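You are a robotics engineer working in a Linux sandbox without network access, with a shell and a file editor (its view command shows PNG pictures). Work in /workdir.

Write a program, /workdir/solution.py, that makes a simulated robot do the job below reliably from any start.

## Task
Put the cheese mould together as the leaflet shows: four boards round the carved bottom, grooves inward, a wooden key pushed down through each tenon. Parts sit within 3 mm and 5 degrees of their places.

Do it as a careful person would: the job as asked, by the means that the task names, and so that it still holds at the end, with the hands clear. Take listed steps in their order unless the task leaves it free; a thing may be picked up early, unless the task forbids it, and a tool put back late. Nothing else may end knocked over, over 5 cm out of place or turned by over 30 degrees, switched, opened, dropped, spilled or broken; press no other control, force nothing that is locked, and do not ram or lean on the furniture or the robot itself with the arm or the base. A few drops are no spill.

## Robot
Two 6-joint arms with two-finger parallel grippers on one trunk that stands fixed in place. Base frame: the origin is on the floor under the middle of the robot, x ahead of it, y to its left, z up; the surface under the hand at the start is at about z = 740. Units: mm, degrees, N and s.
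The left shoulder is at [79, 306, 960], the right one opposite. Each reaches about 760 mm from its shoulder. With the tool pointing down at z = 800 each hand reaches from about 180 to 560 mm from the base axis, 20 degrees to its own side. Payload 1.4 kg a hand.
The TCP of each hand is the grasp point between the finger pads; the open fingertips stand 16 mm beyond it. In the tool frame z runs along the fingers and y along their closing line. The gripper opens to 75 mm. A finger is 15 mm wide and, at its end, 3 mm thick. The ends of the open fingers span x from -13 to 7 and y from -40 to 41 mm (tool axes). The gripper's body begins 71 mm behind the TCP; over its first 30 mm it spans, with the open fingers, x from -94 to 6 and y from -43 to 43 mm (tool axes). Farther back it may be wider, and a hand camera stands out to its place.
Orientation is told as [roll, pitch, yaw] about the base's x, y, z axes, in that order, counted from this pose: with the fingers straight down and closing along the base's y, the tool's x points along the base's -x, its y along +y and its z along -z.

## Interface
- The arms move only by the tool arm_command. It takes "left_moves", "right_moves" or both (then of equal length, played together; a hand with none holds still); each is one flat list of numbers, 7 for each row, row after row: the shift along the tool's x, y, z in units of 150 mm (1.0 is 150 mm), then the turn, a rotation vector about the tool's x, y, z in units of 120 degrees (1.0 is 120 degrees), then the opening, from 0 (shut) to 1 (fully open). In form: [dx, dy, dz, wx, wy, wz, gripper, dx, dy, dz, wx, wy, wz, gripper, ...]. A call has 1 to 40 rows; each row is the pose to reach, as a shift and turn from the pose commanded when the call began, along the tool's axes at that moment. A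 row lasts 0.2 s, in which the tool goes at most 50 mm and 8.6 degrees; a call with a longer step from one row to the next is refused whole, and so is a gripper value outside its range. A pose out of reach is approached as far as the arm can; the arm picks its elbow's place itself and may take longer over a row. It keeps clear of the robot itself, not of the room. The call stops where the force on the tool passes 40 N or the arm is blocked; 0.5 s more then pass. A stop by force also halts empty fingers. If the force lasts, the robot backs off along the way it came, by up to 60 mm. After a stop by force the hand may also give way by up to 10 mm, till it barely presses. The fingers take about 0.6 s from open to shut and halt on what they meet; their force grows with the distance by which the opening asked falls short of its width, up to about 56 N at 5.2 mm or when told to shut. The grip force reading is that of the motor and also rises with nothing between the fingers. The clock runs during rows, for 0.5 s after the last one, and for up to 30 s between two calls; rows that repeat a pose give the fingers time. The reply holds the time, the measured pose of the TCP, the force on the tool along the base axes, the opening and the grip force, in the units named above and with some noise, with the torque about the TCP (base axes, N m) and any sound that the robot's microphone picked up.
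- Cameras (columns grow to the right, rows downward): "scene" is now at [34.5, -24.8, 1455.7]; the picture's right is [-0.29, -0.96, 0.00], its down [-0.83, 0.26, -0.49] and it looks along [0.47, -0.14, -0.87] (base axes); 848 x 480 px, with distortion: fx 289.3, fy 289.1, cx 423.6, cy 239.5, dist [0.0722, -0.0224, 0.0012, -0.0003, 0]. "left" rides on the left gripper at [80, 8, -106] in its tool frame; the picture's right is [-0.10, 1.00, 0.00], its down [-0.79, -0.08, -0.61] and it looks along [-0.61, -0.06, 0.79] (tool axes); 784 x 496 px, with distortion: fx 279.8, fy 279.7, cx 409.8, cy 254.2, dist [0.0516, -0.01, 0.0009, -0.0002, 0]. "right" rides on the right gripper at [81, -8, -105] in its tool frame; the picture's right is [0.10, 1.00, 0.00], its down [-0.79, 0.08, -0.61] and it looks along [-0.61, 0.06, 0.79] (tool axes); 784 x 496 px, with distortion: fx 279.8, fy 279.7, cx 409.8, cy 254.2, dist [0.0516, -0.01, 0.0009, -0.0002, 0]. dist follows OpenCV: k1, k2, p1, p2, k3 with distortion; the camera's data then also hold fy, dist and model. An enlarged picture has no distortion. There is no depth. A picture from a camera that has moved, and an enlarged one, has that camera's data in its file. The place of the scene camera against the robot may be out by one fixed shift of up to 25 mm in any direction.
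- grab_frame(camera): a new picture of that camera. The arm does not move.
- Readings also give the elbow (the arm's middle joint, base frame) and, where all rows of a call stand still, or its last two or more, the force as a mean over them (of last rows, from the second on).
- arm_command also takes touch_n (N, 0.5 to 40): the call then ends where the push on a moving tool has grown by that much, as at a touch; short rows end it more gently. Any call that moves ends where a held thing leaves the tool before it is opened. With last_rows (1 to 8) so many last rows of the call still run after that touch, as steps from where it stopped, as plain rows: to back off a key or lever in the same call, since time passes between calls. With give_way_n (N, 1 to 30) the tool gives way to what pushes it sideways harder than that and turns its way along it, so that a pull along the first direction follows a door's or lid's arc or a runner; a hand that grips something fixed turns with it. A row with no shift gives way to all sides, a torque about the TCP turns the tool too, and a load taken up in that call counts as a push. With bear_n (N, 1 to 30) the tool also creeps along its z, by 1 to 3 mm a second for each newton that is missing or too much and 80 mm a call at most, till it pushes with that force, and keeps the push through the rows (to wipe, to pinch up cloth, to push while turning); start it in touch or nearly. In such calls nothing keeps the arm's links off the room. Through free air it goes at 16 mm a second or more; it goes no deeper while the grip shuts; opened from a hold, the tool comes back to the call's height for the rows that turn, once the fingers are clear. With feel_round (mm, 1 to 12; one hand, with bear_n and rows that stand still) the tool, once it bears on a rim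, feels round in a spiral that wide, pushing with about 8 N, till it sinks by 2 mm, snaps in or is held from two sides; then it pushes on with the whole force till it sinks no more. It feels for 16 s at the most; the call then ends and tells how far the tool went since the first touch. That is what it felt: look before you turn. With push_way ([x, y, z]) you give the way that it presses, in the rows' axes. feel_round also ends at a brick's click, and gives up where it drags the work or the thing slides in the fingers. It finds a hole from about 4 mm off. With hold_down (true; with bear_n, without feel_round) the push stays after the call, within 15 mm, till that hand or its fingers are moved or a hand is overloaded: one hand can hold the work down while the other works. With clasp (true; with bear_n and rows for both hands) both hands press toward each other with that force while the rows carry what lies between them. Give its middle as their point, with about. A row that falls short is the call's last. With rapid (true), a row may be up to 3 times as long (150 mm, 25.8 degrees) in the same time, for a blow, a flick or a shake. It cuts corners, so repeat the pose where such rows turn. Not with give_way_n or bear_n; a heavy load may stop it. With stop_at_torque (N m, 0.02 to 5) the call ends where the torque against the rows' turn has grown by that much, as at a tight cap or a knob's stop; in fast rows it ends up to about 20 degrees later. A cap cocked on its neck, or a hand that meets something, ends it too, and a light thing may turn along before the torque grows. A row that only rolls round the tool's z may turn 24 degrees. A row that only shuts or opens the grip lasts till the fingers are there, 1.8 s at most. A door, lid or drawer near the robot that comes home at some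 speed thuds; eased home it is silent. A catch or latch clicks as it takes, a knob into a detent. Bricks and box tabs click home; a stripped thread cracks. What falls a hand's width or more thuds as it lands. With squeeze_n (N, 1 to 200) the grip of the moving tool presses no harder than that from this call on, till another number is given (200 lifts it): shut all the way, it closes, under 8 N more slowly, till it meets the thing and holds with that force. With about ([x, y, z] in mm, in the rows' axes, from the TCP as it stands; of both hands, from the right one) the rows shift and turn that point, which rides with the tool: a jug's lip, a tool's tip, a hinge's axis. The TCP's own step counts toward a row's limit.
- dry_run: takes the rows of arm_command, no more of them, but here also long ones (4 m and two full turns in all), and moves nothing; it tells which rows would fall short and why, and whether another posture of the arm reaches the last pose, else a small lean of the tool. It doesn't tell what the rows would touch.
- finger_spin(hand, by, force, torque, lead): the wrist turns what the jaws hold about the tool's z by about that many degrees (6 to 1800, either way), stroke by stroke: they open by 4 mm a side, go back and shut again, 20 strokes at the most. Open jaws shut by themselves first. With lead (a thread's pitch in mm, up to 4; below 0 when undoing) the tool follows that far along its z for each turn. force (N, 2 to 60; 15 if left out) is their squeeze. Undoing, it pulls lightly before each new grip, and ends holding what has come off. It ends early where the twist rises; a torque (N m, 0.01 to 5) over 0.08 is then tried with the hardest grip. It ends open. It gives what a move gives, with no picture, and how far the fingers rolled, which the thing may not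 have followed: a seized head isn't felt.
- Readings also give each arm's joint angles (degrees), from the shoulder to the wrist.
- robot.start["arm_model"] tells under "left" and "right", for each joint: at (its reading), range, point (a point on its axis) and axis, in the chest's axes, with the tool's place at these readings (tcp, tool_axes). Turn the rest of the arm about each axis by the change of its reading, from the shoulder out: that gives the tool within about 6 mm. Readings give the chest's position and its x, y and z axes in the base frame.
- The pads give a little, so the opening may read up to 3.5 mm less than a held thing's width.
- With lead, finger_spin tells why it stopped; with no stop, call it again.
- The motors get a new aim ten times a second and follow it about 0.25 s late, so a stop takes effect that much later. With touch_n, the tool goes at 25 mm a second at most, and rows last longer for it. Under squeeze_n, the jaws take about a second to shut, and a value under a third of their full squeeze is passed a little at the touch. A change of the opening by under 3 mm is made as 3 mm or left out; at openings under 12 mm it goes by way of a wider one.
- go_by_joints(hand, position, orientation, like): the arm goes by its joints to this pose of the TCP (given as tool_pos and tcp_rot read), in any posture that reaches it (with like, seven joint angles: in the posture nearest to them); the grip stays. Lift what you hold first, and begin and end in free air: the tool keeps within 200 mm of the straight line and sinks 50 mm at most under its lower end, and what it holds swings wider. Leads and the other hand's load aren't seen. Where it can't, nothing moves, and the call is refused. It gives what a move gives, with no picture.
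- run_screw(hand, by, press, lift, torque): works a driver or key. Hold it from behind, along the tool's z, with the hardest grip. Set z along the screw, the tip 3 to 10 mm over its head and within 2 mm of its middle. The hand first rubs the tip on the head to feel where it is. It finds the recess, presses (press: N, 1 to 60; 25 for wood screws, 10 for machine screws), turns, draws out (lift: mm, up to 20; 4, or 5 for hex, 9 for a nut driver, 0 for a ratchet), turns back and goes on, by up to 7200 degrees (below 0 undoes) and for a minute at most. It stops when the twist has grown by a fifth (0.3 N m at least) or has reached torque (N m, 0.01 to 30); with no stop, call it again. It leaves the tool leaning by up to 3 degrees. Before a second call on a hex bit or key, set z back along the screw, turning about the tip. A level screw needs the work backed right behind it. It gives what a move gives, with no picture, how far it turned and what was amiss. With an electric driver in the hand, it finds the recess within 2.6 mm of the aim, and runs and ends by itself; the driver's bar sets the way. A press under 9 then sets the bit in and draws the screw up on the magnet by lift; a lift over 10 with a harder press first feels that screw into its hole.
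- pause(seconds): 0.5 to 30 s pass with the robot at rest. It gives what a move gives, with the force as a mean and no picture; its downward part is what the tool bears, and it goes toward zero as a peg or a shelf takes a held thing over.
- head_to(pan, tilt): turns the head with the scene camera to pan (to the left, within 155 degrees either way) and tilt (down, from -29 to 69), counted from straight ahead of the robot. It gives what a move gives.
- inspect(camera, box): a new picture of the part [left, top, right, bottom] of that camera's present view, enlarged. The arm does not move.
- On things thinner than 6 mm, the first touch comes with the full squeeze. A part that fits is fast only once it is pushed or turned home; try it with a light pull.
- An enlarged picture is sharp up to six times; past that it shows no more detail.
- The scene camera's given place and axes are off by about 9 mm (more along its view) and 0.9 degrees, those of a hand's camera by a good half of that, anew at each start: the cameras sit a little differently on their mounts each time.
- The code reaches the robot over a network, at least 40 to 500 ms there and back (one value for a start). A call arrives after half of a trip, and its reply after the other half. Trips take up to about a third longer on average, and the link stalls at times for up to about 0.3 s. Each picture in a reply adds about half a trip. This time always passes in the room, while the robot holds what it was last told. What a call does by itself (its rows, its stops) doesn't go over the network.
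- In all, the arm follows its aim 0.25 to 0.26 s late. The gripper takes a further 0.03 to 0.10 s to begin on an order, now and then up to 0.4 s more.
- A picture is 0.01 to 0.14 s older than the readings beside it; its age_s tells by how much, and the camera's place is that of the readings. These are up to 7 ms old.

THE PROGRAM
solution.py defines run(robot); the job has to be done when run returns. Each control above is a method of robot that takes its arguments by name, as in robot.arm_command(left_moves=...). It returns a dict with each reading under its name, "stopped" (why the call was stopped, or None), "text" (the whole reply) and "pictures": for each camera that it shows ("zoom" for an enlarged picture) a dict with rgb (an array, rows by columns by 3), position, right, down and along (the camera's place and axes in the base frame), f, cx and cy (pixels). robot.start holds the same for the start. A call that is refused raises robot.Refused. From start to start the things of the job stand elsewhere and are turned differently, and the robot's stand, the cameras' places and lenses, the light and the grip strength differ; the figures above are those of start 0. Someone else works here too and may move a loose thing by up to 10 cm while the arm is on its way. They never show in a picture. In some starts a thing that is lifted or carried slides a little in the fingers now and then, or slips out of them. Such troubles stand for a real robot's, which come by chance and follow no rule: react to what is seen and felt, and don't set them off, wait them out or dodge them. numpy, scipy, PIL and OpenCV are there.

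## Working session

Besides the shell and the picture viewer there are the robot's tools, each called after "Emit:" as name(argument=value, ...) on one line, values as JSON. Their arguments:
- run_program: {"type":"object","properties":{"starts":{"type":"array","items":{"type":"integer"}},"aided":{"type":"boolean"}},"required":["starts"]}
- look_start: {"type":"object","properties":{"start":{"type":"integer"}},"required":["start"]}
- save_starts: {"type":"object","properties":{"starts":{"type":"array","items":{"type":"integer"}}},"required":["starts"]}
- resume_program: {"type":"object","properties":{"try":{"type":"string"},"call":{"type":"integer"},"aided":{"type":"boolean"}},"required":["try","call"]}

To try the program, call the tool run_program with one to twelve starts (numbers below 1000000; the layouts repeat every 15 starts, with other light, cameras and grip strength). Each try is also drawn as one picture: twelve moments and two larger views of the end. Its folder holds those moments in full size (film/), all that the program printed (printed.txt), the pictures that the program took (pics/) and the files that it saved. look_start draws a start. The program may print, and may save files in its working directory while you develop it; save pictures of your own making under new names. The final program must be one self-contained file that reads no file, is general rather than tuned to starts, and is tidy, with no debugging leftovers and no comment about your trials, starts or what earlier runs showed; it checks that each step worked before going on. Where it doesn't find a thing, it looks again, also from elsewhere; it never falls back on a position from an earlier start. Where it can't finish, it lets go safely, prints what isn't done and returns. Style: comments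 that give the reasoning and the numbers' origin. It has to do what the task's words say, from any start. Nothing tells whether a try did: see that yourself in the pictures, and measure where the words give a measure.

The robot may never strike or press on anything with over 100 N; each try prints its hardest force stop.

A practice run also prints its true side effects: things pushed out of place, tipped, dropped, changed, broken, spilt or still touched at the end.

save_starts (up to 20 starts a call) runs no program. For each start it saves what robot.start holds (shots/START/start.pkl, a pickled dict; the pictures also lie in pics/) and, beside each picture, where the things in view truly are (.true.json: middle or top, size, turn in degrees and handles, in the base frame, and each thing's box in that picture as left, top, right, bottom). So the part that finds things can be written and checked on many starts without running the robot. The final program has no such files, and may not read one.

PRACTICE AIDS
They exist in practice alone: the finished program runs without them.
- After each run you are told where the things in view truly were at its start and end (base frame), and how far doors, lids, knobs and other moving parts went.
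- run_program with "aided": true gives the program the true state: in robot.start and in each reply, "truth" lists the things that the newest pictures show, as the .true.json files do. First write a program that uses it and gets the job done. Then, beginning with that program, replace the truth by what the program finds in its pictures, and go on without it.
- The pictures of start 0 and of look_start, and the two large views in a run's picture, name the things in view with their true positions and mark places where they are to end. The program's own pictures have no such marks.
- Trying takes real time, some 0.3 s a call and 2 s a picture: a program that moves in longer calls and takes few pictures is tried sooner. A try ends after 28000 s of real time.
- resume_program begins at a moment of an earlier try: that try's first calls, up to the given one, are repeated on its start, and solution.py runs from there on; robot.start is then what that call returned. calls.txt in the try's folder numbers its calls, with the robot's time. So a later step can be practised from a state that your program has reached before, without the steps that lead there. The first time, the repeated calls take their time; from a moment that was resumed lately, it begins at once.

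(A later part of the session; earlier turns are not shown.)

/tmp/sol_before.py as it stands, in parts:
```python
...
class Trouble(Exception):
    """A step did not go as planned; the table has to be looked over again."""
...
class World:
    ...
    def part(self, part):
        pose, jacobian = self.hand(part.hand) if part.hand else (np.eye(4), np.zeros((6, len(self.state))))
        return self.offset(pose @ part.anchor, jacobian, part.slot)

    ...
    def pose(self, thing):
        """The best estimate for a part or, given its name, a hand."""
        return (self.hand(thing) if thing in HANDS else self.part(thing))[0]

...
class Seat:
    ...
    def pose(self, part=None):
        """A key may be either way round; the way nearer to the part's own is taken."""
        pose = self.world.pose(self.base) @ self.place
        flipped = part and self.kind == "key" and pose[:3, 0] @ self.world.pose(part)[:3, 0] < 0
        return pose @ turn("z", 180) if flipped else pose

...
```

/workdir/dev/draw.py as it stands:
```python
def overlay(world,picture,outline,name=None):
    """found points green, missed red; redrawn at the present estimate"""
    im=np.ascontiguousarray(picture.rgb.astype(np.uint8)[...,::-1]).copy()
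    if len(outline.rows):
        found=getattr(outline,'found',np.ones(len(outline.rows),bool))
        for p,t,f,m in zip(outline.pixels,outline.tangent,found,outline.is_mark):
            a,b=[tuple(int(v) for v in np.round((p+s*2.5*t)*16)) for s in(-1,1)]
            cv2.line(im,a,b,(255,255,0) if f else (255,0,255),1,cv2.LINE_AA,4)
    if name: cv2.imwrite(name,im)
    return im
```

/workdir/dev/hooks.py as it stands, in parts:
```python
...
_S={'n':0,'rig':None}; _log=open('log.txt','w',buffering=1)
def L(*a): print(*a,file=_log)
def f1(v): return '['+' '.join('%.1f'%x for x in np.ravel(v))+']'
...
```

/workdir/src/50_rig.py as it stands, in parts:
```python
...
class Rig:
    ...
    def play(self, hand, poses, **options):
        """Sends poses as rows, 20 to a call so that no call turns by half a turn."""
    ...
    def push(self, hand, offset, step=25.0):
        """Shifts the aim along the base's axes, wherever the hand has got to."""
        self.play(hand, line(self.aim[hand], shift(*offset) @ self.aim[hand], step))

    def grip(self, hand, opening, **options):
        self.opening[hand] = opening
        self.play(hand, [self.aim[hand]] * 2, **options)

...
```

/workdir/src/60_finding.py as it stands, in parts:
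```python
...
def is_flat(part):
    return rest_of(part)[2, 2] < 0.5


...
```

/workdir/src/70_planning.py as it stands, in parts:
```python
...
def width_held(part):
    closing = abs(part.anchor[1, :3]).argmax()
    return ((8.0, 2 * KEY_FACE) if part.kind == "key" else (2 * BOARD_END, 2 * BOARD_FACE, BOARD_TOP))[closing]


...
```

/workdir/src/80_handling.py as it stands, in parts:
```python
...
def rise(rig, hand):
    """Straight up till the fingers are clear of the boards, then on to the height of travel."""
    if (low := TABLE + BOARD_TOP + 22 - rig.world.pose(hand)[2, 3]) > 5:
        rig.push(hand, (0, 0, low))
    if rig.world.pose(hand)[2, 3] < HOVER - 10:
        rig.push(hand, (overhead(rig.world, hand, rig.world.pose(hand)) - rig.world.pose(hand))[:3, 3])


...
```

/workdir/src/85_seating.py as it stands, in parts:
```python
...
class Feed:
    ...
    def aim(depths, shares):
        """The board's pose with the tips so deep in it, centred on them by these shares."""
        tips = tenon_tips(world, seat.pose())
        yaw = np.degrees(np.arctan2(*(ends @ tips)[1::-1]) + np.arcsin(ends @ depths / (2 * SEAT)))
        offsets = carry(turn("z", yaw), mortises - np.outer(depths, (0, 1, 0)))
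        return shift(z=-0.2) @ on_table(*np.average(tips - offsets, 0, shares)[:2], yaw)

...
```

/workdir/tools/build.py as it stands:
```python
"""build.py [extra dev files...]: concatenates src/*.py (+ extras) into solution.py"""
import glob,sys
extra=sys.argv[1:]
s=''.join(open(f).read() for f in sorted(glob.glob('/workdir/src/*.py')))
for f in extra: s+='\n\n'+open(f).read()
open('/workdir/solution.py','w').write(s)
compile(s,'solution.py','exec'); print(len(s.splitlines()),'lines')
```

```bash
cd /workdir; cat src/40_seeing.py src/60_finding.py
```

```text
# ---------------------------------------------------------------- matching edges
# A tint is (log R/G, log G/B, log brightness), taken relative to the table's in the same picture,
# which cancels the light and the camera's cast. Means and spreads are from the parts' pictures.

TINT = np.array([(0, 0, -0.2), (0.35, 0.17, 0.2), (0.61, 0.2, -0.3), (0.45, 0.32, 0), (0.45, 0.04, -0.8),
                 (0.11, -0.2, -0.5), (0.3, 0, 0)])
TINT_SPREAD = np.array([(0.055, 0.085, 0.8), (0.1, 0.13, 0.6), (0.11, 0.13, 0.6), (0.09, 0.12, 0.6), (0.1, 0.13, 0.45),
                        (0.06, 0.1, 0.5), (2, 2, 3)])
BACK = 720.0        # behind this x stand the leaflet, the can and the bowl
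FITS, STRAYED = 0.65, 0.42  # most parts agree by 0.9 if they are where they are believed, and by 0.3 if not
EDGE_ERROR = 0.2    # how far a whole edge of a shape may be from the real one


def tint(rgb):
    red, green, blue = np.moveaxis(np.log(rgb + 6.0), -1, 0)  # the offset keeps grain from colouring the dark
    return np.stack([red - green, green - blue, (red + green + blue) / 3], -1)


def unlikeness(tints, colours):
    """Squared distance in spreads. Shade reddens every colour, and deep shade leaves little of any."""
    light = tints[..., 2:]
    slack = TINT_SPREAD[colours] + 0.4 * np.maximum(-light - 0.6, 0)
    return np.sum(((tints + light * (0.12, 0.12, 0) - TINT[colours]) / slack) ** 2, -1)


class Picture:
    """An enlarged picture, which is free of distortion."""

    def __init__(self, camera, data):
        self.camera, self.given = camera, camera_pose(data)
        self.rgb = np.asarray(data["rgb"], np.float32)
        self.size = np.array(self.rgb.shape[1::-1])
        self.focal, self.centre = data["f"], np.array([data["cx"], data["cy"]])

    def project(self, eye, points):
        local = (points - eye[:3, 3]) @ eye[:3, :3]
        return local[..., :2] / np.maximum(local[..., 2:], 1e-3) * self.focal + self.centre, local[..., 2]

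    def rays(self, eye, pixels):
        return np.c_[(pixels - self.centre) / self.focal, np.ones(len(pixels))] @ eye[:3, :3].T

    def inside(self, pixels, margin=0):
        return np.all((pixels >= margin) & (pixels <= self.size - 1 - margin), -1)

    def sample(self, pixels, image=None):
        return cv2.remap(self.rgb if image is None else image, pixels.astype(np.float32), None, cv2.INTER_LINEAR,
                         borderMode=cv2.BORDER_REPLICATE)


def trace(bodies, eye, rays):
    """What each ray meets first: depth, the body's number (-1 for none), face and colour."""
    depth = np.where(rays[:, 2] < -0.05, (TABLE - 0.5 - eye[2, 3]) / np.minimum(rays[:, 2], -0.05), 1e4)
    ground = eye[:3, 3] + rays * depth[:, None]
    colour = np.where((ground[:, 0] > 120) & (ground[:, 0] < BACK) & (abs(ground[:, 1]) < 700), GREEN, ANY)
    body, face = np.full(len(rays), -1), np.zeros(len(rays), int)
    for number, (shape, pose) in enumerate(bodies):
        hits, faces = shape.cast((eye[:3, 3] - pose[:3, 3]) @ pose[:3, :3], rays @ pose[:3, :3])
        nearer = hits < depth
        depth[nearer], body[nearer], face[nearer], colour[nearer] = hits[nearer], number, faces[nearer], shape.colour
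    return depth, body, face, colour


def table_tint(world, picture):
    """The table's tint where the picture should show it; else as this camera last saw it."""
    eye = world.camera(picture.camera)[0]
    grid = np.stack(np.meshgrid(*[np.linspace(5, size - 5, 24) for size in picture.size]), -1).reshape(-1, 2)
    tints = tint(picture.sample(grid[None])[0])
    bare = trace(world.bodies(picture.camera), eye, picture.rays(eye, grid))[3] == GREEN
    bare &= tints[:, 0] < np.percentile(tints[:, 0], 5) + 0.15  # nothing else is as green
    if bare.sum() > 40 or picture.camera not in world.table_tint:
        world.table_tint[picture.camera] = np.median(tints[bare if bare.any() else slice(None)], 0)
    return world.table_tint[picture.camera]


class Outline:
    """Points on the edges that the picture should show if all were as believed."""

    def __init__(self, world, picture, parts, fingers):
        bodies, known = world.bodies(picture.camera), world.known()
        eye, eye_jacobian = world.camera(picture.camera)
        self.jacobians = {known.index(part): world.part(part)[1] - eye_jacobian for part in parts}
        if fingers:
            self.jacobians.update({len(known) + n: world.hand(picture.camera)[1] - eye_jacobian for n in (0, 1)})
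        ends = np.vstack([carry(bodies[n][1], bodies[n][0].edges.reshape(-1, 3)) for n in self.jacobians]).reshape(-1, 2, 3)
        owner = np.concatenate([np.full(len(bodies[n][0].edges), n) for n in self.jacobians])
        is_mark = np.concatenate([bodies[n][0].is_mark for n in self.jacobians])

        tips, depths = picture.project(eye, ends)
        length = np.linalg.norm(tips[:, 1] - tips[:, 0], axis=1)
        count = np.where((length > 5) & (depths.min(1) > 15), np.clip(np.round(length / 10), 1, 60), 0).astype(int)
        edge = np.repeat(np.arange(len(ends)), count)
        share = (np.arange(len(edge)) - (np.cumsum(count) - count)[edge] + 0.5) / count[edge]
        points = ends[edge, 0] + share[:, None] * (ends[edge, 1] - ends[edge, 0])
        pixels, depth = picture.project(eye, points)
        keep = picture.inside(pixels, 6)
        keep[keep] = trace(bodies, eye, picture.rays(eye, pixels[keep]))[0] > depth[keep] - 0.4
        edge, points, pixels, depth = edge[keep], points[keep], pixels[keep], depth[keep]
        tangent = (tips[edge, 1] - tips[edge, 0]) / length[edge, None]
        normal = tangent[:, ::-1] * (1, -1)

        # An edge is usable where it parts two faces. One that another edge blurs into counts for
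        # less, and only if it parts two colours.
        beside = pixels + np.array([-3, -0.7, 0.7, 3])[:, None, None] * normal
        _, body, face, colour = [a.reshape(4, -1) for a in trace(bodies, eye, picture.rays(eye, beside.reshape(-1, 2)))]
        label, own = body * 100000 + face, body[1:3] == owner[edge]
        crisp = (label[0] == label[1]) & (label[2] == label[3])
        keep = crisp | (colour[0] == colour[1]) & (colour[1] != colour[2]) & (colour[2] == colour[3])
        keep &= np.where(is_mark[edge], own.all(0), own.any(0) & (label[1] != label[2]))

        edge = edge[keep]
        self.owner, self.is_mark, self.colours = owner[edge], is_mark[edge], colour[1:3, keep].T
        self.points, self.pixels, self.normal, self.tangent = points[keep], pixels[keep], normal[keep], tangent[keep]
        self.plain = (self.colours[:, 0] != self.colours[:, 1]) & (self.colours != ANY).all(1)
        self.central = picture.inside(self.pixels, 20)  # else the real edge may be just out of the picture
        self.scale = picture.focal / depth[keep]  # pixels to the mm
        self.error = np.hypot(EDGE_ERROR * self.scale, np.where(crisp[keep], 0, 1.0))
        self.sharers = np.bincount(edge, minlength=1)[edge]
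        sideways = np.sum(self.normal * (self.pixels - picture.centre), 1) / picture.focal
        self.pull = np.c_[self.normal, -sideways] @ eye[:3, :3].T * self.scale[:, None]
        per_twist = np.c_[self.pull, np.cross(self.points, self.pull)]
        self.found = np.zeros(len(edge), bool)
        self.rows = np.zeros((len(edge), len(world.state)))  # pixels along the normal per unit of the state
        for number, jacobian in self.jacobians.items():
            self.rows[self.owner == number] = per_twist[self.owner == number] @ jacobian

    def doubt(self, cov):
        return np.sqrt(np.maximum(np.sum(self.rows @ cov * self.rows, 1), 0))

    def search(self, picture, table, reach):
        """The likeliest few edges across each point: their offsets in pixels, and how well they suit."""
        steps = np.arange(-int(reach.max()) - 5, int(reach.max()) + 6)
        across = self.pixels[:, None] + steps[:, None] * self.normal[:, None]
        profile = np.mean([picture.sample(across + along * self.tangent[:, None]) for along in (-2, -1, 0, 1, 2)], 0)
        slope = np.linalg.norm(gaussian_filter1d(profile, 1.0, axis=1, order=1), axis=2)
        before, here, after = slope[:, 3:-5], slope[:, 4:-4], slope[:, 5:-3]
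        peak = (here > before) & (here >= after) & picture.inside(across[:, 4:-4], 2) & (abs(steps[4:-4]) <= reach[:, None])
        point, step = np.nonzero(peak & (here > 1.5))
        before, here, after = before[point, step], here[point, step], after[point, step]
        offset = steps[step + 4] + 0.5 * (after - before) / (2 * here - before - after)
        sides = np.stack([profile[point, step + 1] + profile[point, step + 2],
                          profile[point, step + 6] + profile[point, step + 7]], 1) / 2
        misfit = unlikeness(tint(sides) - table, self.colours[point]).sum(1) / np.where(self.is_mark[point], 4, 1)
        contrast = here / (sides.mean((1, 2)) + 30)
        suits = contrast ** 2 / (contrast ** 2 + 0.04 ** 2) / (1 + (misfit / 10) ** 3)
        offsets, merits = np.zeros((2, *peak.shape))
        offsets[point, step], merits[point, step] = offset, suits
        best = np.argsort(-merits, 1)[:, :5]
        self.offsets, self.merits = np.take_along_axis(offsets, best, 1), np.take_along_axis(merits, best, 1)

    def match(self, moved, doubt):
        """Shares each point among its edges by nearness: mean offset, its variance, and the chance of a match."""
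        weights = self.merits * np.exp(-0.5 * ((self.offsets - moved[:, None]) / doubt[:, None]) ** 2)
        total = weights.sum(1) + 1e-12
        mean = np.sum(weights * self.offsets, 1) / total
        return mean, np.sum(weights * (self.offsets - mean[:, None]) ** 2, 1) / total, total / (total + 0.15)


def absorb(world, picture, parts=None, within=40.0, fingers=False):
    """Corrects the world by one picture. The search starts as wide as the doubt is (at most
    `within` pixels) and narrows round by round. Returns the outline as finally matched."""
    parts = world.known() if parts is None else parts
    table, prior, cov = table_tint(world, picture), world.state.copy(), world.cov
    blur = within
    for _ in range(14):
        outline = Outline(world, picture, parts, fingers)
        if not len(outline.rows):
            world.state = prior
            return outline
        floor = np.hypot(0.7, 1.5 * outline.error)
        doubt = np.minimum(outline.doubt(cov), within)
        blur = min(blur, np.percentile(doubt, 95))
        outline.search(picture, table, np.minimum(3 * np.hypot(doubt, floor) + blur + 2, 100))
        start = world.state.copy()
        for _ in range(3):
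            moved = outline.rows @ (world.state - start)
            width = np.hypot(doubt, floor)
            offset, variance, chance = outline.match(moved, width)
            chance *= np.where(outline.plain, 1, 1 / (1 + (doubt / 3) ** 2))  # creases and carvings look alike
            # The points of one edge share its error, and while the search is wide, its mismatch too.
            shared = outline.error ** 2 + blur ** 2 + variance
            weighted = outline.rows.T * (chance / (0.5 ** 2 + shared * (1 + outline.sharers / 2)))
            information = weighted @ outline.rows
            cov = np.linalg.solve(np.eye(len(prior)) + world.cov @ information, world.cov)
            world.state = prior + cov @ (weighted @ offset + information @ (start - prior))
            doubt = np.minimum(np.hypot(outline.doubt(cov), np.minimum(blur, outline.doubt(world.cov))), within)
            miss = (offset - outline.rows @ (world.state - start)) ** 2
            blur = np.clip(1.5 * np.sqrt(chance @ miss / (chance.sum() + 1e-9)), 0.8 * blur, 0.93 * blur)
        moved = outline.rows @ (world.state - start)
        if blur < 1.0 and np.percentile(abs(moved), 95) < 1.0:
            break
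    outline.found = np.max(outline.merits * (abs(outline.offsets - moved[:, None]) < 1.5 * floor[:, None]), 1) > 0.1
    world.cov = (cov + cov.T) / 2
    world.fold()
    return outline


def agreement(world, outline, part):
    """The share of a part's edges that were found, or None if too little was in view. It is taken
    along the part and across it, as a board that has slid along itself still fits its long edges.
    Few edges leave it near 0.7."""
    own = (outline.owner == world.known().index(part)) & (outline.central | outline.found)
    if own.sum() < 12:
        return None
    telling = (outline.pull[own] / outline.scale[own, None] @ world.pose(part)[:3, :2]) ** 2
    return float(np.min((outline.found[own] @ telling + 2.8) / (telling.sum(0) + 4)))


def weigh_star(world, picture, part):
    """A board's outer face bears a star and its grooved face does not. Adds what the picture shows
    of this to the evidence, and turns the believed board round if that is against it."""
    eye, pose = world.camera(picture.camera)[0], world.pose(part)
    seen_from = carry(inv(pose), [eye[:3, 3]])[0] - (0, 0, STAR_Z)
    distance, side = np.linalg.norm(seen_from), np.sign(seen_from[1])
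    slant = (abs(seen_from[1]) - BOARD_FACE) / distance
    if slant < 0.22 or slant * picture.focal / distance < 0.35:  # a petal must be over 2 pixels wide
        return
    # The upper five petals lie clear of the groove; each is compared with the bare wood beside it.
    angles = np.radians(np.arange(0, 181, 45)[:, None] + (0, -22.5, 22.5)).ravel()
    radii = np.tile((BOARD_STAR[1], 17, 17), 5)
    points = carry(pose, np.c_[radii * np.cos(angles), np.full(15, side * BOARD_FACE), STAR_Z + radii * np.sin(angles)])
    pixels, depth = picture.project(eye, points)
    clear = picture.inside(pixels) & (trace(world.bodies(picture.camera), eye, picture.rays(eye, pixels))[0] > depth - 1)
    clear = clear.reshape(5, 3).all(1)
    if clear.sum() < 3:
        return
    green = np.log(picture.sample(pixels.reshape(5, 3, 2))[clear, :, 1] + 6)
    darker = np.median(green[:, 1:].mean(1) - green[:, 0])
    part.star -= side * np.clip((darker - 0.26) / 0.1, -1, 1)
    if part.star < 0:
        world.turn_round(part)


def world_from(world, picture, parts=None, within=40.0):
    """Takes in a picture, and tells for each part how well it agrees."""
    outline = absorb(world, picture, parts, within)
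    shares = {part: agreement(world, outline, part) for part in world.known()}
    for board in world.known("tenon", "mortise"):
        if (shares[board] or 0) > FITS and board.star < 3:
            weigh_star(world, picture, board)
    return shares


def strays_in(world, picture, parts):
    """Takes in a picture and returns those of the parts that are not where they were believed.
    One that agrees badly may have been nudged or have slid, so it is first sought round about."""
    before, shares = world.save(), world_from(world, picture)
    poor = [part for part in parts if shares[part] is not None and shares[part] < FITS]
    best = world.save()
    for mm in (2, 6):
        if all(shares[part] >= FITS for part in poor):
            break
        world.restore(before)
        for part in poor:
            world.loosen(part, in_fingers(part, mm) if part.hand else flat_spread(part.anchor, mm, 0.8 * mm))
        again = {part: share or 0 for part, share in world_from(world, picture).items()}
        if sum(again[part] - shares[part] for part in poor) > 0.05:
            shares, best = again, world.save()
    strays = [part for part in poor if shares[part] < STRAYED]
    world.restore(before if strays else best)
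    if strays and len(strays) < len(world.known()):
        world_from(world, picture, [part for part in world.known() if part not in strays])
    return strays


# ---------------------------------------------------------------- finding the parts

CELL = 3.0
GRID_X, GRID_Y = np.arange(190, BACK - 10, CELL), np.arange(-700, 700, CELL)
UPRIGHT = np.eye(4)
# The ways in which each kind comes to rest on the table, from its own frame to a frame on the table.
FLAT_BOARD = shift(0, BOARD_TOP / 2, BOARD_FACE) @ turn("x", 90)
FLAT_KEY = shift(0, KEY_TOP / 2, KEY_FACE) @ turn("x", 90)
RESTS = {"bottom": [UPRIGHT], "mortise": [UPRIGHT, FLAT_BOARD], "tenon": [UPRIGHT, FLAT_BOARD], "holder": [UPRIGHT], "key": [FLAT_KEY]}


def lying(kind):
    """A board or key flat on either face."""
    return [RESTS[kind][-1] @ turn("z", way) for way in (0, 180)]


def rest_of(part):
    """The way in which a part rests, or would if the hand that holds it pointed down."""
    up = part.anchor[2, :3] * (-1 if part.hand else 1)
    return max([UPRIGHT, *lying(part.kind)], key=lambda rest: rest[2, :3] @ up)


def is_flat(part):
    return rest_of(part)[2, 2] < 0.5


def likeness(world, picture, colour):
    """For each pixel, the chance that it has this colour. What other wood hides, or a part already
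    found, may be anything."""
    tints = tint(cv2.GaussianBlur(picture.rgb, (0, 0), 0.8)) - table_tint(world, picture)
    odds = np.array([np.exp(-0.5 * np.minimum(unlikeness(tints, np.array(n)), 40)) for n in range(ANY)])
    chance = (odds[colour] + 0.35 * (odds[PINE:GREY].sum(0) - odds[colour])) / (odds.sum(0) + 1e-3)
    eye = world.camera(picture.camera)[0]
    hidden = np.zeros(chance.shape, np.uint8)
    for part in world.known():
        for low, high in part.shape.boxes:
            pixels = picture.project(eye, carry(world.pose(part), box(*zip(low, high))))[0]
            cv2.fillConvexPoly(hidden, cv2.convexHull(pixels.round().astype(np.int32)), 1)
    return np.where(hidden, 0.3, chance).astype(np.float32)


def likely_poses(world, picture, kind):
    """Groups of like poses at which a kind of part may rest, best first. Its colour must fill its cross-sections at
    three heights, and must not go on round it at all of them."""
    shape, eye = SHAPES[kind], world.camera(picture.camera)[0]
    chance = likeness(world, picture, shape.colour)
    ground = np.stack(np.meshgrid(GRID_X, GRID_Y, [TABLE], indexing="ij"), -1)[:, :, 0]
    span = np.arange(-36, 37) * CELL
    patch = np.stack(np.meshgrid(span, span, [0], indexing="ij"), -1).reshape(-1, 3)
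    found = []
    for rest in RESTS[kind]:
        low, high = np.percentile(carry(rest, shape.corners)[:, 2], (0, 100))
        heights = low + (high - low) * np.array([0.08, 0.63, 0.94])
        places = [picture.project(eye, ground + (0, 0, z))[0] for z in heights]
        layers = [np.where(picture.inside(pixels), picture.sample(pixels, chance), np.float32(0.3)) for pixels in places]
        yaws = np.arange(0, {"bottom": 90, "key": 360}.get(kind, 180), 5)
        scores = []
        for yaw in yaws:
            cuts = [shape.holds(carry(inv(turn("z", yaw) @ rest), patch + (0, 0, z))).reshape(len(span), -1) for z in heights]
            core = np.all(cuts, 0).astype(np.uint8)
            rim = cv2.dilate(core, np.ones((7, 7))) - cv2.dilate(core, np.ones((3, 3)))
            filled = [cv2.filter2D(layer, -1, cut / cut.sum()) for layer, cut in zip(layers, cuts)]
            scores.append(np.mean(filled, 0) - 0.7 * cv2.filter2D(np.min(layers, 0), -1, rim / rim.sum()))
        best, turned = np.max(scores, 0), np.argmax(scores, 0)
        for i, j in np.argwhere((best == cv2.dilate(best, np.ones((11, 11)))) & (best > 0.35)):
            # A flat board's outline hardly tells which edge is its top, or which face is up.
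            alike = [turn("z", way) @ face for way in (0, 180) for face in lying(kind)] if rest is FLAT_BOARD else [rest]
            found.append((best[i, j], on_table(GRID_X[i], GRID_Y[j], yaws[turned[i, j]]) @ alike))
    return [poses for _, poses in sorted(found, key=lambda entry: -entry[0])]


def try_poses(rig, part, guesses, camera):
    """Looks closely at each guess (like poses, their spread, and what they are relative to) and keeps the best fit."""
    world = rig.world
    before, best = world.save(), None
    least = 0.5  # parts not yet found may hide some of the outline
    for poses, size, jacobian in guesses:
        picture = rig.take_picture(camera, carry(poses[0], part.shape.corners), 25)
        for pose in poses:
            world.put_by(part, pose, size, jacobian)
            part.star = 0.0
            share = world_from(world, picture, within=14.0)[part] or 0
            if share > least and apart(pose, world.pose(part))[0] < 45:
                least, best = share, world.save()
            world.restore(before)
        if least > 0.8:
            break
    world.restore(best or before)
    return best is not None


def fitted_places(world, kind):
    """Guesses for a part that the others may half hide: a key in a hole, the bottom between two
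    tenon boards, a board in a mould that has been begun."""
    if kind == "key":
        holes = [seat for seat in holder_seats(world) + seats(world, kind) if not seat.sitter()]
        return [([seat.pose()], spread(0.7, (2, 2, 12)), world.part(seat.base)[1]) for seat in holes]
    if kind == "bottom":
        return [([world.pose(a) @ shift(y=SEAT)], flat_spread(UPRIGHT, 4, 2), world.part(a)[1])
                for a, b in itertools.combinations(world.known("tenon"), 2) if apart(world.pose(a), world.pose(b))[0] < 2 * SEAT + 15]
    begun = kind in SEAT_TURNS and in_mould(world, *SEAT_TURNS)
    return [([seat.pose()], flat_spread(UPRIGHT, 8, 3), world.part(seat.base)[1]) for seat in seats(world, kind) if not seat.sitter()] if begun else []


def find_missing(rig, picture):
    world = rig.world

    def vacant(pose, kind):
        middle = carry(pose, [SHAPES[kind].middle])
        return not any(part.shape.holds(carry(inv(world.pose(part)), middle), 1)[0] for part in world.known())

    for kind in RESTS:
        for part in [part for part in world.parts if part.kind == kind and part.anchor is None]:
            if try_poses(rig, part, fitted_places(world, kind), picture.camera):
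                continue
            # The leaflet and the bowl are nearly as pale as pine, and make for some false guesses.
            groups = [poses for poses in likely_poses(world, picture, kind) if vacant(poses[0], kind)][:10]
            unrelated = np.zeros((6, len(world.state)))
            try_poses(rig, part, [(poses, flat_spread(poses[0], 40, 10), unrelated) for poses in groups], picture.camera)
```

```bash
cd /workdir; cat > dev/exp_drop.py <<'E'
# dev only: lets parts fall at the moments where real slips came, to test the recovery
_rng=np.random.default_rng(int(_os.getcwd().split('start')[-1])); _S['drops']={'key':0,'board':0}
def _drop(rig,part,where):
    k='key' if part.kind=='key' else 'board'; _S['drops'][k]+=1; h=part.hand
    L('DROP',part.kind,where,f1(rig.world.pose(part)[:3,3])); print('DROP',part.kind,where,f1(rig.world.pose(part)[:3,3]))
    rig.grip(h,width_held(part)+6); rig.play(h,[rig.aim[h]]*3); rig.grip(h,0); raise Trouble('dropped')
_lift=lift
def lift(rig,part):
    _lift(rig,part)
    if is_flat(part): return
    if part.kind=='key' and _S['drops']['key']<3 and _rng.random()<0.6:
        if _rng.random()<0.5: rig.push(part.hand,(*_rng.normal(0,3,2),_rng.uniform(0,10))); _drop(rig,part,'lift')
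        rise(rig,part.hand); _drop(rig,part,'rise')
    if part.kind!='key' and _S['drops']['board']<1 and _rng.random()<0.2:
        rise(rig,part.hand); _drop(rig,part,'rise')
E
cat tools/dev.sh; sh tools/dev.sh dev/exp_drop.py
```

```text
#!/bin/sh
cd /workdir; python3 tools/build.py dev/draw.py dev/hooks.py "$@"
2236 lines
```

Emit:
run_program(starts=[112,113,114,115,116,117])

```text
start 112: the program ran to its end; ended at 759 s after 665 calls; force stops 0; side effects: none; picture: runs/032_start112/film.png
truly, at the start (base frame, mm): carved mould bottom middle [355.0, -2.0, 751.0], turned -45.0 degrees; tenon board middle [565.0, 137.0, 772.0], turned 110.0 degrees; mortise board middle [323.0, 199.0, 772.0], turned 49.0 degrees; tenon board middle [519.0, -90.0, 772.0], turned -123.0 degrees; mortise board middle [644.0, -300.0, 772.0], turned -70.0 degrees; wooden key middle [452.0, 295.0, 773.0], turned -90.0 degrees; wooden key middle [512.0, 295.0, 773.0], turned -90.0 degrees; wooden key middle [452.0, -295.0, 773.0], turned -90.0 degrees; wooden key middle [512.0, -295.0, 773.0], turned -90.0 degrees
truly, at the end (base frame, mm): carved mould bottom middle [356.0, 20.0, 751.0], turned -4.0 degrees; tenon board middle [423.0, 17.0, 772.0], turned 86.0 degrees; mortise board middle [361.0, 88.0, 772.0], turned 176.0 degrees; tenon board middle [289.0, 26.0, 772.0], turned -94.0 degrees; mortise board middle [352.0, -46.0, 772.0], turned -4.0 degrees; wooden key middle [429.0, 98.0, 794.0], turned 176.0 degrees; wooden key middle [294.0, 107.0, 794.0], turned 176.0 degrees; wooden key middle [284.0, -55.0, 794.0], turned 177.0 degrees; wooden key middle [417.0, -64.0, 794.0], turned 176.0 degrees
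DROP mortise rise [298.9 178.1 861.0]
in park pic 45: Looking again: dropped.
DROP key lift [460.7 -286.2 788.5]
Looking again: dropped.
DROP key rise [509.7 -285.7 844.6]
Looking again: dropped.
DROP key rise [508.6 -284.0 844.5]
Looking again: dropped.
The mould is together.
real 968 s, 338 pictures

start 113: the program ran to its end; ended at 436 s after 402 calls; force stops 0; side effects: none; picture: runs/032_start113/film.png
truly, at the start (base frame, mm): carved mould bottom middle [552.0, 62.0, 751.0], turned 173.0 degrees; tenon board middle [630.0, 267.0, 772.0], turned -98.0 degrees; mortise board middle [458.0, 194.0, 772.0], turned -18.0 degrees; tenon board middle [570.0, -79.0, 772.0], turned 14.0 degrees; mortise board middle [467.0, -298.0, 772.0], turned 90.0 degrees; wooden key middle [502.0, 345.0, 773.0], turned -90.0 degrees; wooden key middle [562.0, 345.0, 773.0], turned -90.0 degrees; wooden key middle [562.0, -245.0, 773.0], turned -90.0 degrees
truly, at the end (base frame, mm): carved mould bottom middle [366.0, 1.0, 751.0], turned 177.0 degrees; tenon board middle [738.0, 228.0, 749.0], turned -83.0 degrees; mortise board middle [458.0, 194.0, 772.0], turned -18.0 degrees; tenon board middle [570.0, -79.0, 772.0], turned 14.0 degrees; mortise board middle [467.0, -298.0, 772.0], turned 90.0 degrees; wooden key middle [502.0, 345.0, 773.0], turned -90.0 degrees; wooden key middle [562.0, 345.0, 773.0], turned -90.0 degrees; wooden key middle [502.0, -245.0, 773.0], turned -90.0 degrees; wooden key middle [562.0, -245.0, 773.0], turned -90.0 degrees
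in drag pic 25: Looking again: a bottom is not where it was.
DROP tenon rise [617.5 273.5 858.2]
Looking again: dropped.
in survey pic 116: Looking again: not found: tenon.
in drag pic 166: Looking again: no way to slide a tenon.
in drag pic 177: Looking again: no way to slide a tenon.
in drag pic 188: Looking again: no way to slide a tenon.
in drag pic 199: Looking again: no way to slide a tenon.
in drag pic 210: Looking again: no way to slide a tenon.
in drag pic 221: Looking again: no way to slide a tenon.
in drag pic 232: Looking again: no way to slide a tenon.
in drag pic 243: Looking again: no way to slide a tenon.
in drag pic 254: Looking again: no way to slide a tenon.
in drag pic 265: Looking again: no way to slide a tenon.
in drag pic 276: Looking again: no way to slide a tenon.
Not in place: 2 of the tenon boards, 2 of the mortise boards, 4 of the keys
real 584 s, 287 pictures

start 114: the program ran to its end; ended at 948 s after 733 calls; force stops 0; side effects: none; picture: runs/032_start114/film.png
truly, at the start (base frame, mm): carved mould bottom middle [482.0, -24.0, 751.0], turned -68.0 degrees; tenon board middle [343.0, 264.0, 772.0], turned 73.0 degrees; mortise board middle [507.0, 148.0, 772.0], turned -8.0 degrees; tenon board middle [501.0, -315.0, 772.0], turned 162.0 degrees; mortise board middle [651.0, -72.0, 772.0], turned 90.0 degrees; wooden key middle [502.0, 345.0, 773.0], turned -90.0 degrees; wooden key middle [562.0, 345.0, 773.0], turned -90.0 degrees; wooden key middle [502.0, -245.0, 773.0], turned -90.0 degrees; wooden key middle [562.0, -245.0, 773.0], turned -90.0 degrees
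truly, at the end (base frame, mm): carved mould bottom middle [368.0, -9.0, 751.0], turned -88.0 degrees; tenon board middle [435.0, -6.0, 772.0], turned 92.0 degrees; mortise board middle [366.0, 59.0, 772.0], turned -178.0 degrees; tenon board middle [301.0, -11.0, 772.0], turned -88.0 degrees; mortise board middle [370.0, -76.0, 772.0], turned 2.0 degrees; wooden key middle [502.0, 345.0, 773.0], turned -90.0 degrees; wooden key middle [544.0, 342.0, 801.0], turned -91.0 degrees; wooden key middle [502.0, -245.0, 773.0], turned -90.0 degrees; wooden key middle [562.0, -245.0, 773.0], turned -90.0 degrees
DROP tenon rise [478.1 -326.4 862.2]
Looking again: dropped.
DROP key rise [537.3 332.7 845.1]
Looking again: dropped.
in take pic 247: Looking again: a key is not where it was.
in take pic 260: Looking again: a key is not where it was.
in take pic 273: Looking again: a key is not where it was.
in take pic 286: Looking again: a key is not where it was.
in take pic 299: Looking again: a key is not where it was.
in take pic 312: Looking again: a key is not where it was.
in take pic 325: Looking again: a key is not where it was.
in take pic 338: Looking again: a key is not where it was.
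in take pic 351: Looking again: a key is not where it was.
in take pic 364: Looking again: a key is not where it was.
in take pic 377: Looking again: a key is not where it was.
in take pic 390: Looking again: a key is not where it was.
Not in place: 4 of the keys
real 1089 s, 401 pictures

start 115: the program ran to its end; ended at 897 s after 657 calls; force stops 0; side effects: none; picture: runs/032_start115/film.png
truly, at the start (base frame, mm): carved mould bottom middle [396.0, 54.0, 751.0], turned 32.0 degrees; tenon board middle [596.0, 188.0, 772.0], turned -170.0 degrees; mortise board middle [353.0, 318.0, 772.0], turned 77.0 degrees; tenon board middle [607.0, 47.0, 772.0], turned -5.0 degrees; mortise board middle [488.0, -211.0, 772.0], turned -165.0 degrees; wooden key middle [502.0, 295.0, 773.0], turned -90.0 degrees; wooden key middle [562.0, 295.0, 773.0], turned -90.0 degrees; wooden key middle [502.0, -295.0, 773.0], turned -90.0 degrees; wooden key middle [562.0, -295.0, 773.0], turned -90.0 degrees
truly, at the end (base frame, mm): carved mould bottom middle [353.0, 10.0, 751.0], turned 1.0 degrees; tenon board middle [419.0, 11.0, 772.0], turned 90.0 degrees; mortise board middle [351.0, 78.0, 772.0], turned -179.0 degrees; tenon board middle [285.0, 10.0, 772.0], turned -90.0 degrees; mortise board middle [352.0, -57.0, 772.0], turned 1.0 degrees; wooden key middle [419.0, 92.0, 794.0], turned 179.0 degrees; wooden key middle [284.0, 91.0, 794.0], turned -179.0 degrees; wooden key middle [420.0, -70.0, 794.0], turned 180.0 degrees; wooden key middle [285.0, -72.0, 794.0], turned -179.0 degrees
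DROP mortise rise [475.7 -211.6 859.1]
in park pic 128: Looking again: dropped.
DROP key rise [493.4 300.2 844.5]
Looking again: dropped.
DROP key lift [494.7 299.4 780.2]
Looking again: dropped.
DROP key lift [494.4 297.0 785.2]
Looking again: dropped.
The mould is together.
real 1068 s, 316 pictures

start 116: the program ran to its end; ended at 795 s after 662 calls; force stops 0; side effects: none; picture: runs/032_start116/film.png
truly, at the start (base frame, mm): carved mould bottom middle [362.0, 152.0, 751.0], turned -48.0 degrees; tenon board middle [574.0, 236.0, 772.0], turned 127.0 degrees; mortise board middle [540.0, 512.0, 772.0], turned -3.0 degrees; tenon board middle [405.0, 7.0, 772.0], turned 160.0 degrees; mortise board middle [585.0, -122.0, 772.0], turned 70.0 degrees; wooden key middle [452.0, 445.0, 773.0], turned -90.0 degrees; wooden key middle [512.0, 445.0, 773.0], turned -90.0 degrees; wooden key middle [452.0, -145.0, 773.0], turned -90.0 degrees; wooden key middle [512.0, -145.0, 773.0], turned -90.0 degrees
truly, at the end (base frame, mm): carved mould bottom middle [353.0, 40.0, 751.0], turned -88.0 degrees; tenon board middle [420.0, 43.0, 772.0], turned 93.0 degrees; mortise board middle [350.0, 107.0, 772.0], turned -178.0 degrees; tenon board middle [286.0, 37.0, 772.0], turned -88.0 degrees; mortise board middle [356.0, -28.0, 772.0], turned 2.0 degrees; wooden key middle [416.0, 124.0, 794.0], turned -177.0 degrees; wooden key middle [282.0, 118.0, 794.0], turned -177.0 degrees; wooden key middle [424.0, -39.0, 794.0], turned -177.0 degrees; wooden key middle [289.0, -44.0, 794.0], turned -178.0 degrees
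DROP tenon rise [395.4 14.1 862.5]
in park pic 27: Looking again: dropped.
DROP key rise [503.9 -150.4 851.7]
Looking again: dropped.
DROP key rise [505.9 -151.7 852.2]
Looking again: dropped.
DROP key rise [504.3 -150.3 855.8]
Looking again: dropped.
The mould is together.
real 983 s, 325 pictures

start 117: the program ran to its end; ended at 745 s after 687 calls; force stops 0; side effects: none; picture: runs/032_start117/film.png
truly, at the start (base frame, mm): carved mould bottom middle [645.0, -39.0, 751.0], turned 97.0 degrees; tenon board middle [515.0, 264.0, 772.0], turned 6.0 degrees; mortise board middle [320.0, 291.0, 772.0], turned 76.0 degrees; tenon board middle [558.0, -313.0, 772.0], turned -11.0 degrees; mortise board middle [323.0, 59.0, 772.0], turned -166.0 degrees; wooden key middle [502.0, 395.0, 773.0], turned -90.0 degrees; wooden key middle [562.0, 395.0, 773.0], turned -90.0 degrees; wooden key middle [502.0, -195.0, 773.0], turned -90.0 degrees; wooden key middle [562.0, -195.0, 773.0], turned -90.0 degrees
truly, at the end (base frame, mm): carved mould bottom middle [357.0, 0.0, 751.0], turned 89.0 degrees; tenon board middle [290.0, 1.0, 772.0], turned -91.0 degrees; mortise board middle [358.0, 68.0, 772.0], turned 179.0 degrees; tenon board middle [424.0, 0.0, 772.0], turned 89.0 degrees; mortise board middle [355.0, -67.0, 772.0], turned -1.0 degrees; wooden key middle [425.0, 81.0, 794.0], turned 179.0 degrees; wooden key middle [552.0, 312.0, 749.0], turned -99.0 degrees; wooden key middle [502.0, -195.0, 773.0], turned -90.0 degrees; wooden key middle [562.0, -195.0, 773.0], turned -90.0 degrees
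DROP tenon rise [508.2 273.3 867.9]
Looking again: dropped.
DROP key rise [544.9 402.9 840.7]
Looking again: dropped.
in take pic 245: Looking again: a key is not where it was.
in take pic 258: Looking again: a key is not where it was.
in take pic 272: Looking again: a key is not where it was.
in take pic 285: Looking again: a key is not where it was.
in take pic 298: Looking again: a key is not where it was.
in take pic 311: Looking again: a key is not where it was.
in take pic 324: Looking again: a key is not where it was.
in take pic 337: Looking again: a key is not where it was.
in take pic 350: Looking again: a key is not where it was.
in take pic 363: Looking again: a key is not where it was.
in take pic 376: Looking again: a key is not where it was.
in take pic 389: Looking again: a key is not where it was.
Not in place: 3 of the keys
real 1016 s, 400 pictures
```

```bash
cd /workdir; for d in runs/032_start*; do cp $d/log.txt logs/$(basename $d).txt; done; cp -r src backup/src_032; python3 - <<'E'
import cv2,numpy as np,glob
def g(r,n): 
    im=cv2.imread(f'/workdir/runs/032_start{r}/ov/{n:03d}.jpg'); return cv2.resize(im,(784,496))
cv2.imwrite('/workdir/pics/s.png',np.vstack([np.hstack([g(114,247),g(114,246)]),np.hstack([g(117,245),g(117,244)])]))
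E
grep -n -A45 "^DROP key" logs/032_start114.txt | cut -c1-140 | head -60; grep -n -A50 "^DROP key" logs/032_start117.txt | cut -c1-140 | head -60
```

```text
591:DROP key rise [537.3 332.7 845.1]
592-  mv left 2 t678 [538.1 332.5 906.5] lag [0.5 -0.7 -2.3] F [3.0 1.0 1.2] w 13.3  
593-  mv left 3 t679 [538.1 332.5 906.5] lag [0.5 -0.7 -2.3] F [4.7 1.0 -0.3] w 13.3  
594-  mv left 2 t681 [539.7 332.8 911.4] lag [2.0 -0.3 2.7] F [-0.1 -0.1 0.2] w 0.0  
595-CHECKPOINT 494
596-SECURE
597-  mv left 2 t682 [539.7 332.8 911.4] lag [2.0 -0.3 2.7] F [0.8 -0.5 -0.6] w 0.0  
598-SURVEY
599-  mv left 21 t688 [191.6 539.4 964.5] lag [1.6 -0.3 -0.5] F [1.4 1.6 0.8] w 0.0  
600-  pic 218 scene b0:0.98 t1:0.94 t2:0.97 m3:0.92 m4:0.88
601-  pic 219 scene b0:0.98 t1:0.97 m3:0.83 m4:0.82
602-  pic 220 scene b0:0.98 t2:0.97 m3:0.90 m4:0.92
603-  pic 221 scene b0:0.98 t1:0.96 t2:0.94 m3:0.92 m4:0.92 h6:0.92
604-  pic 222 scene b0:0.98 t1:0.96 t2:0.94 m3:0.91 m4:0.92
605-  pic 223 scene h5:0.93 k8:0.89
606-  pic 224 scene t1:0.88 m3:0.83 h6:0.92 k9:0.87 k10:0.91
607-  pic 225 scene h5:0.91 k8:0.89
608-  pic 226 scene t1:0.88 m3:0.83 h6:0.93 k9:0.87 k10:0.91
609-  pic 227 scene t1:0.91 m3:0.83 h6:0.92 k9:0.87 k10:0.91
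610-  pic 229 scene h5:0.95 k7:0.37 k8:0.84
611-  pic 230 scene b0:0.98 t1:0.92 m3:0.83 m4:0.82 h6:0.93 k7:0.17 k9:0.93 k10:0.89
612-  pic 231 scene b0:0.98 t1:0.92 m3:0.83 m4:0.82 k7:0.40
613-  pic 232 scene b0:0.98 t2:0.96 m3:0.88 m4:0.92 k7:0.32
614-  pic 233 scene b0:0.98 t1:0.83 t2:0.96 m3:0.89 m4:0.92 k7:0.32
615-  pic 234 scene k7:0.29
616-  pic 235 scene k7:0.37
617-  pic 236 scene k7:0.42
618-  pic 237 scene k7:0.34
619-  pic 238 scene 
620-  pic 239 scene k7:0.24
621-  pic 240 scene k7:0.31
622-  pic 241 scene k7:0.33
623-  pic 242 scene k7:0.54
624-  pic 243 scene k7:0.25
625-STAND_UP key7@[199.0 -591.7 743.5]
626-CHECKPOINT 523
627-TAKE key7@[199.0 -591.7 743.5] right c1.0 o24
628-  mv right 33 t707 [200.9 -590.8 903.3] lag [0.8 0.8 -1.6] F [-0.6 -2.0 0.0] w 24.5  
629-  pic 244 scene b0:0.98 t1:0.96 t2:0.95 m3:0.93 m4:0.93 h6:0.84
630-  pic 245 right k7:0.35
631-  pic 245 right k7:0.43
632-  pic 245 right k7:0.40
633-  mv right 8 t710 [193.0 -594.1 800.1] lag [1.4 -0.1 1.4] F [-0.2 2.1 1.4] w 24.5  
634-  pic 246 right k7:0.31
635-  pic 246 right k7:0.44
636-  pic 246 right k7:0.46
586:DROP key rise [544.9 402.9 840.7]
587-  mv left 2 t644 [544.9 404.8 902.5] lag [-0.7 0.5 -3.3] F [3.5 0.3 0.4] w 13.2  
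588-  mv left 3 t645 [544.8 404.7 902.5] lag [-0.8 0.4 -3.3] F [3.9 -0.5 0.6] w 13.2  
589-  mv left 2 t646 [544.8 405.1 902.7] lag [-0.8 0.8 -3.1] F [2.4 0.0 1.2] w 0.0  
590-CHECKPOINT 490
591-SECURE
592-  mv left 2 t647 [544.8 405.0 902.7] lag [-0.8 0.7 -3.1] F [2.5 0.8 0.2] w 0.0  
593-SURVEY
594-  mv left 20 t652 [191.0 540.4 963.9] lag [1.0 0.5 -1.0] F [2.3 0.9 0.9] w 0.0  
595-  pic 221 scene b0:0.98 t1:0.87 t2:0.96 m3:0.88 m4:0.87 k7:0.84
596-  pic 222 scene b0:0.98 t1:0.91 m3:0.93 m4:0.93
597-  pic 223 scene b0:0.98 t2:0.96 m3:0.83 m4:0.82 h6:0.82 k7:0.84
598-  pic 224 scene b0:0.98 t1:0.94 t2:0.95 m3:0.92 m4:0.92 k7:0.80
599-  pic 225 scene b0:0.98 t1:0.96 t2:0.94 m3:0.92 m4:0.87 h6:0.91 k7:0.80
600-  pic 226 scene h5:0.96
601-  pic 227 scene t2:0.93 m4:0.82 h6:0.94 k9:0.93 k10:0.83
602-  pic 228 scene b0:0.98 t2:0.95 m3:0.83 m4:0.82 k7:0.84
603-  pic 229 scene t2:0.93 m4:0.83 h6:0.94 k9:0.93 k10:0.78
604-  pic 230 scene t2:0.80 m4:0.82 h6:0.94 k9:0.93 k10:0.88
605-  pic 232 scene h5:0.96 k8:0.24
606-  pic 233 scene h5:0.93 k8:0.15
607-  pic 234 scene b0:0.98 t2:0.95 m3:0.83 m4:0.82 h6:0.93 k7:0.79 k8:0.21 k9:0.93
608-  pic 235 scene b0:0.98 t1:0.88 m3:0.93 m4:0.90 k8:0.26
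609-  pic 236 scene b0:0.99 t1:0.93 m3:0.90 m4:0.93 k8:0.38
610-  pic 237 scene k8:0.70
611-  pic 238 scene k8:0.36
612-  pic 239 scene k8:0.37
613-  pic 240 scene k8:0.40
614-  pic 241 scene k8:0.34
615-  pic 242 scene k8:0.28
616-  pic 243 scene k8:0.32
617-STAND_UP key8@[220.9 -529.8 743.5]
618-CHECKPOINT 515
619-TAKE key8@[220.9 -529.8 743.5] right c0.0 o24
620-  mv right 8 t664 [207.2 -532.4 908.0] lag [0.7 -1.3 3.0] F [-0.9 -0.7 0.6] w 24.5  
621-  pic 244 scene b0:0.98 t1:0.97 t2:0.95 m3:0.87 m4:0.93 h6:0.87 k7:0.80
622-  pic 245 right k8:0.24
623-  pic 245 right k8:0.33
624-  pic 245 right k8:0.36
625-  pic 245 right 
626-TROUBLE a key is not where it was in take
627-CHECKPOINT 518
628-SECURE
629-SURVEY
630-  pic 246 scene b0:0.98 t1:0.93 t2:0.96 m3:0.88 m4:0.87 k7:0.80
631-  pic 247 scene b0:0.98 t1:0.91 m3:0.93 m4:0.93
632-  pic 248 scene b0:0.98 t2:0.96 m3:0.83 m4:0.82 h6:0.82 k7:0.84
633-  pic 249 scene b0:0.98 t1:0.95 t2:0.95 m3:0.92 m4:0.86 k7:0.80
634-  pic 250 scene b0:0.98 t1:0.94 t2:0.94 m3:0.92 m4:0.87 h6:0.91 k7:0.80
635-  pic 251 scene h5:0.96
636-  pic 252 scene t2:0.93 m4:0.82 h6:0.94 k9:0.93 k10:0.83
```

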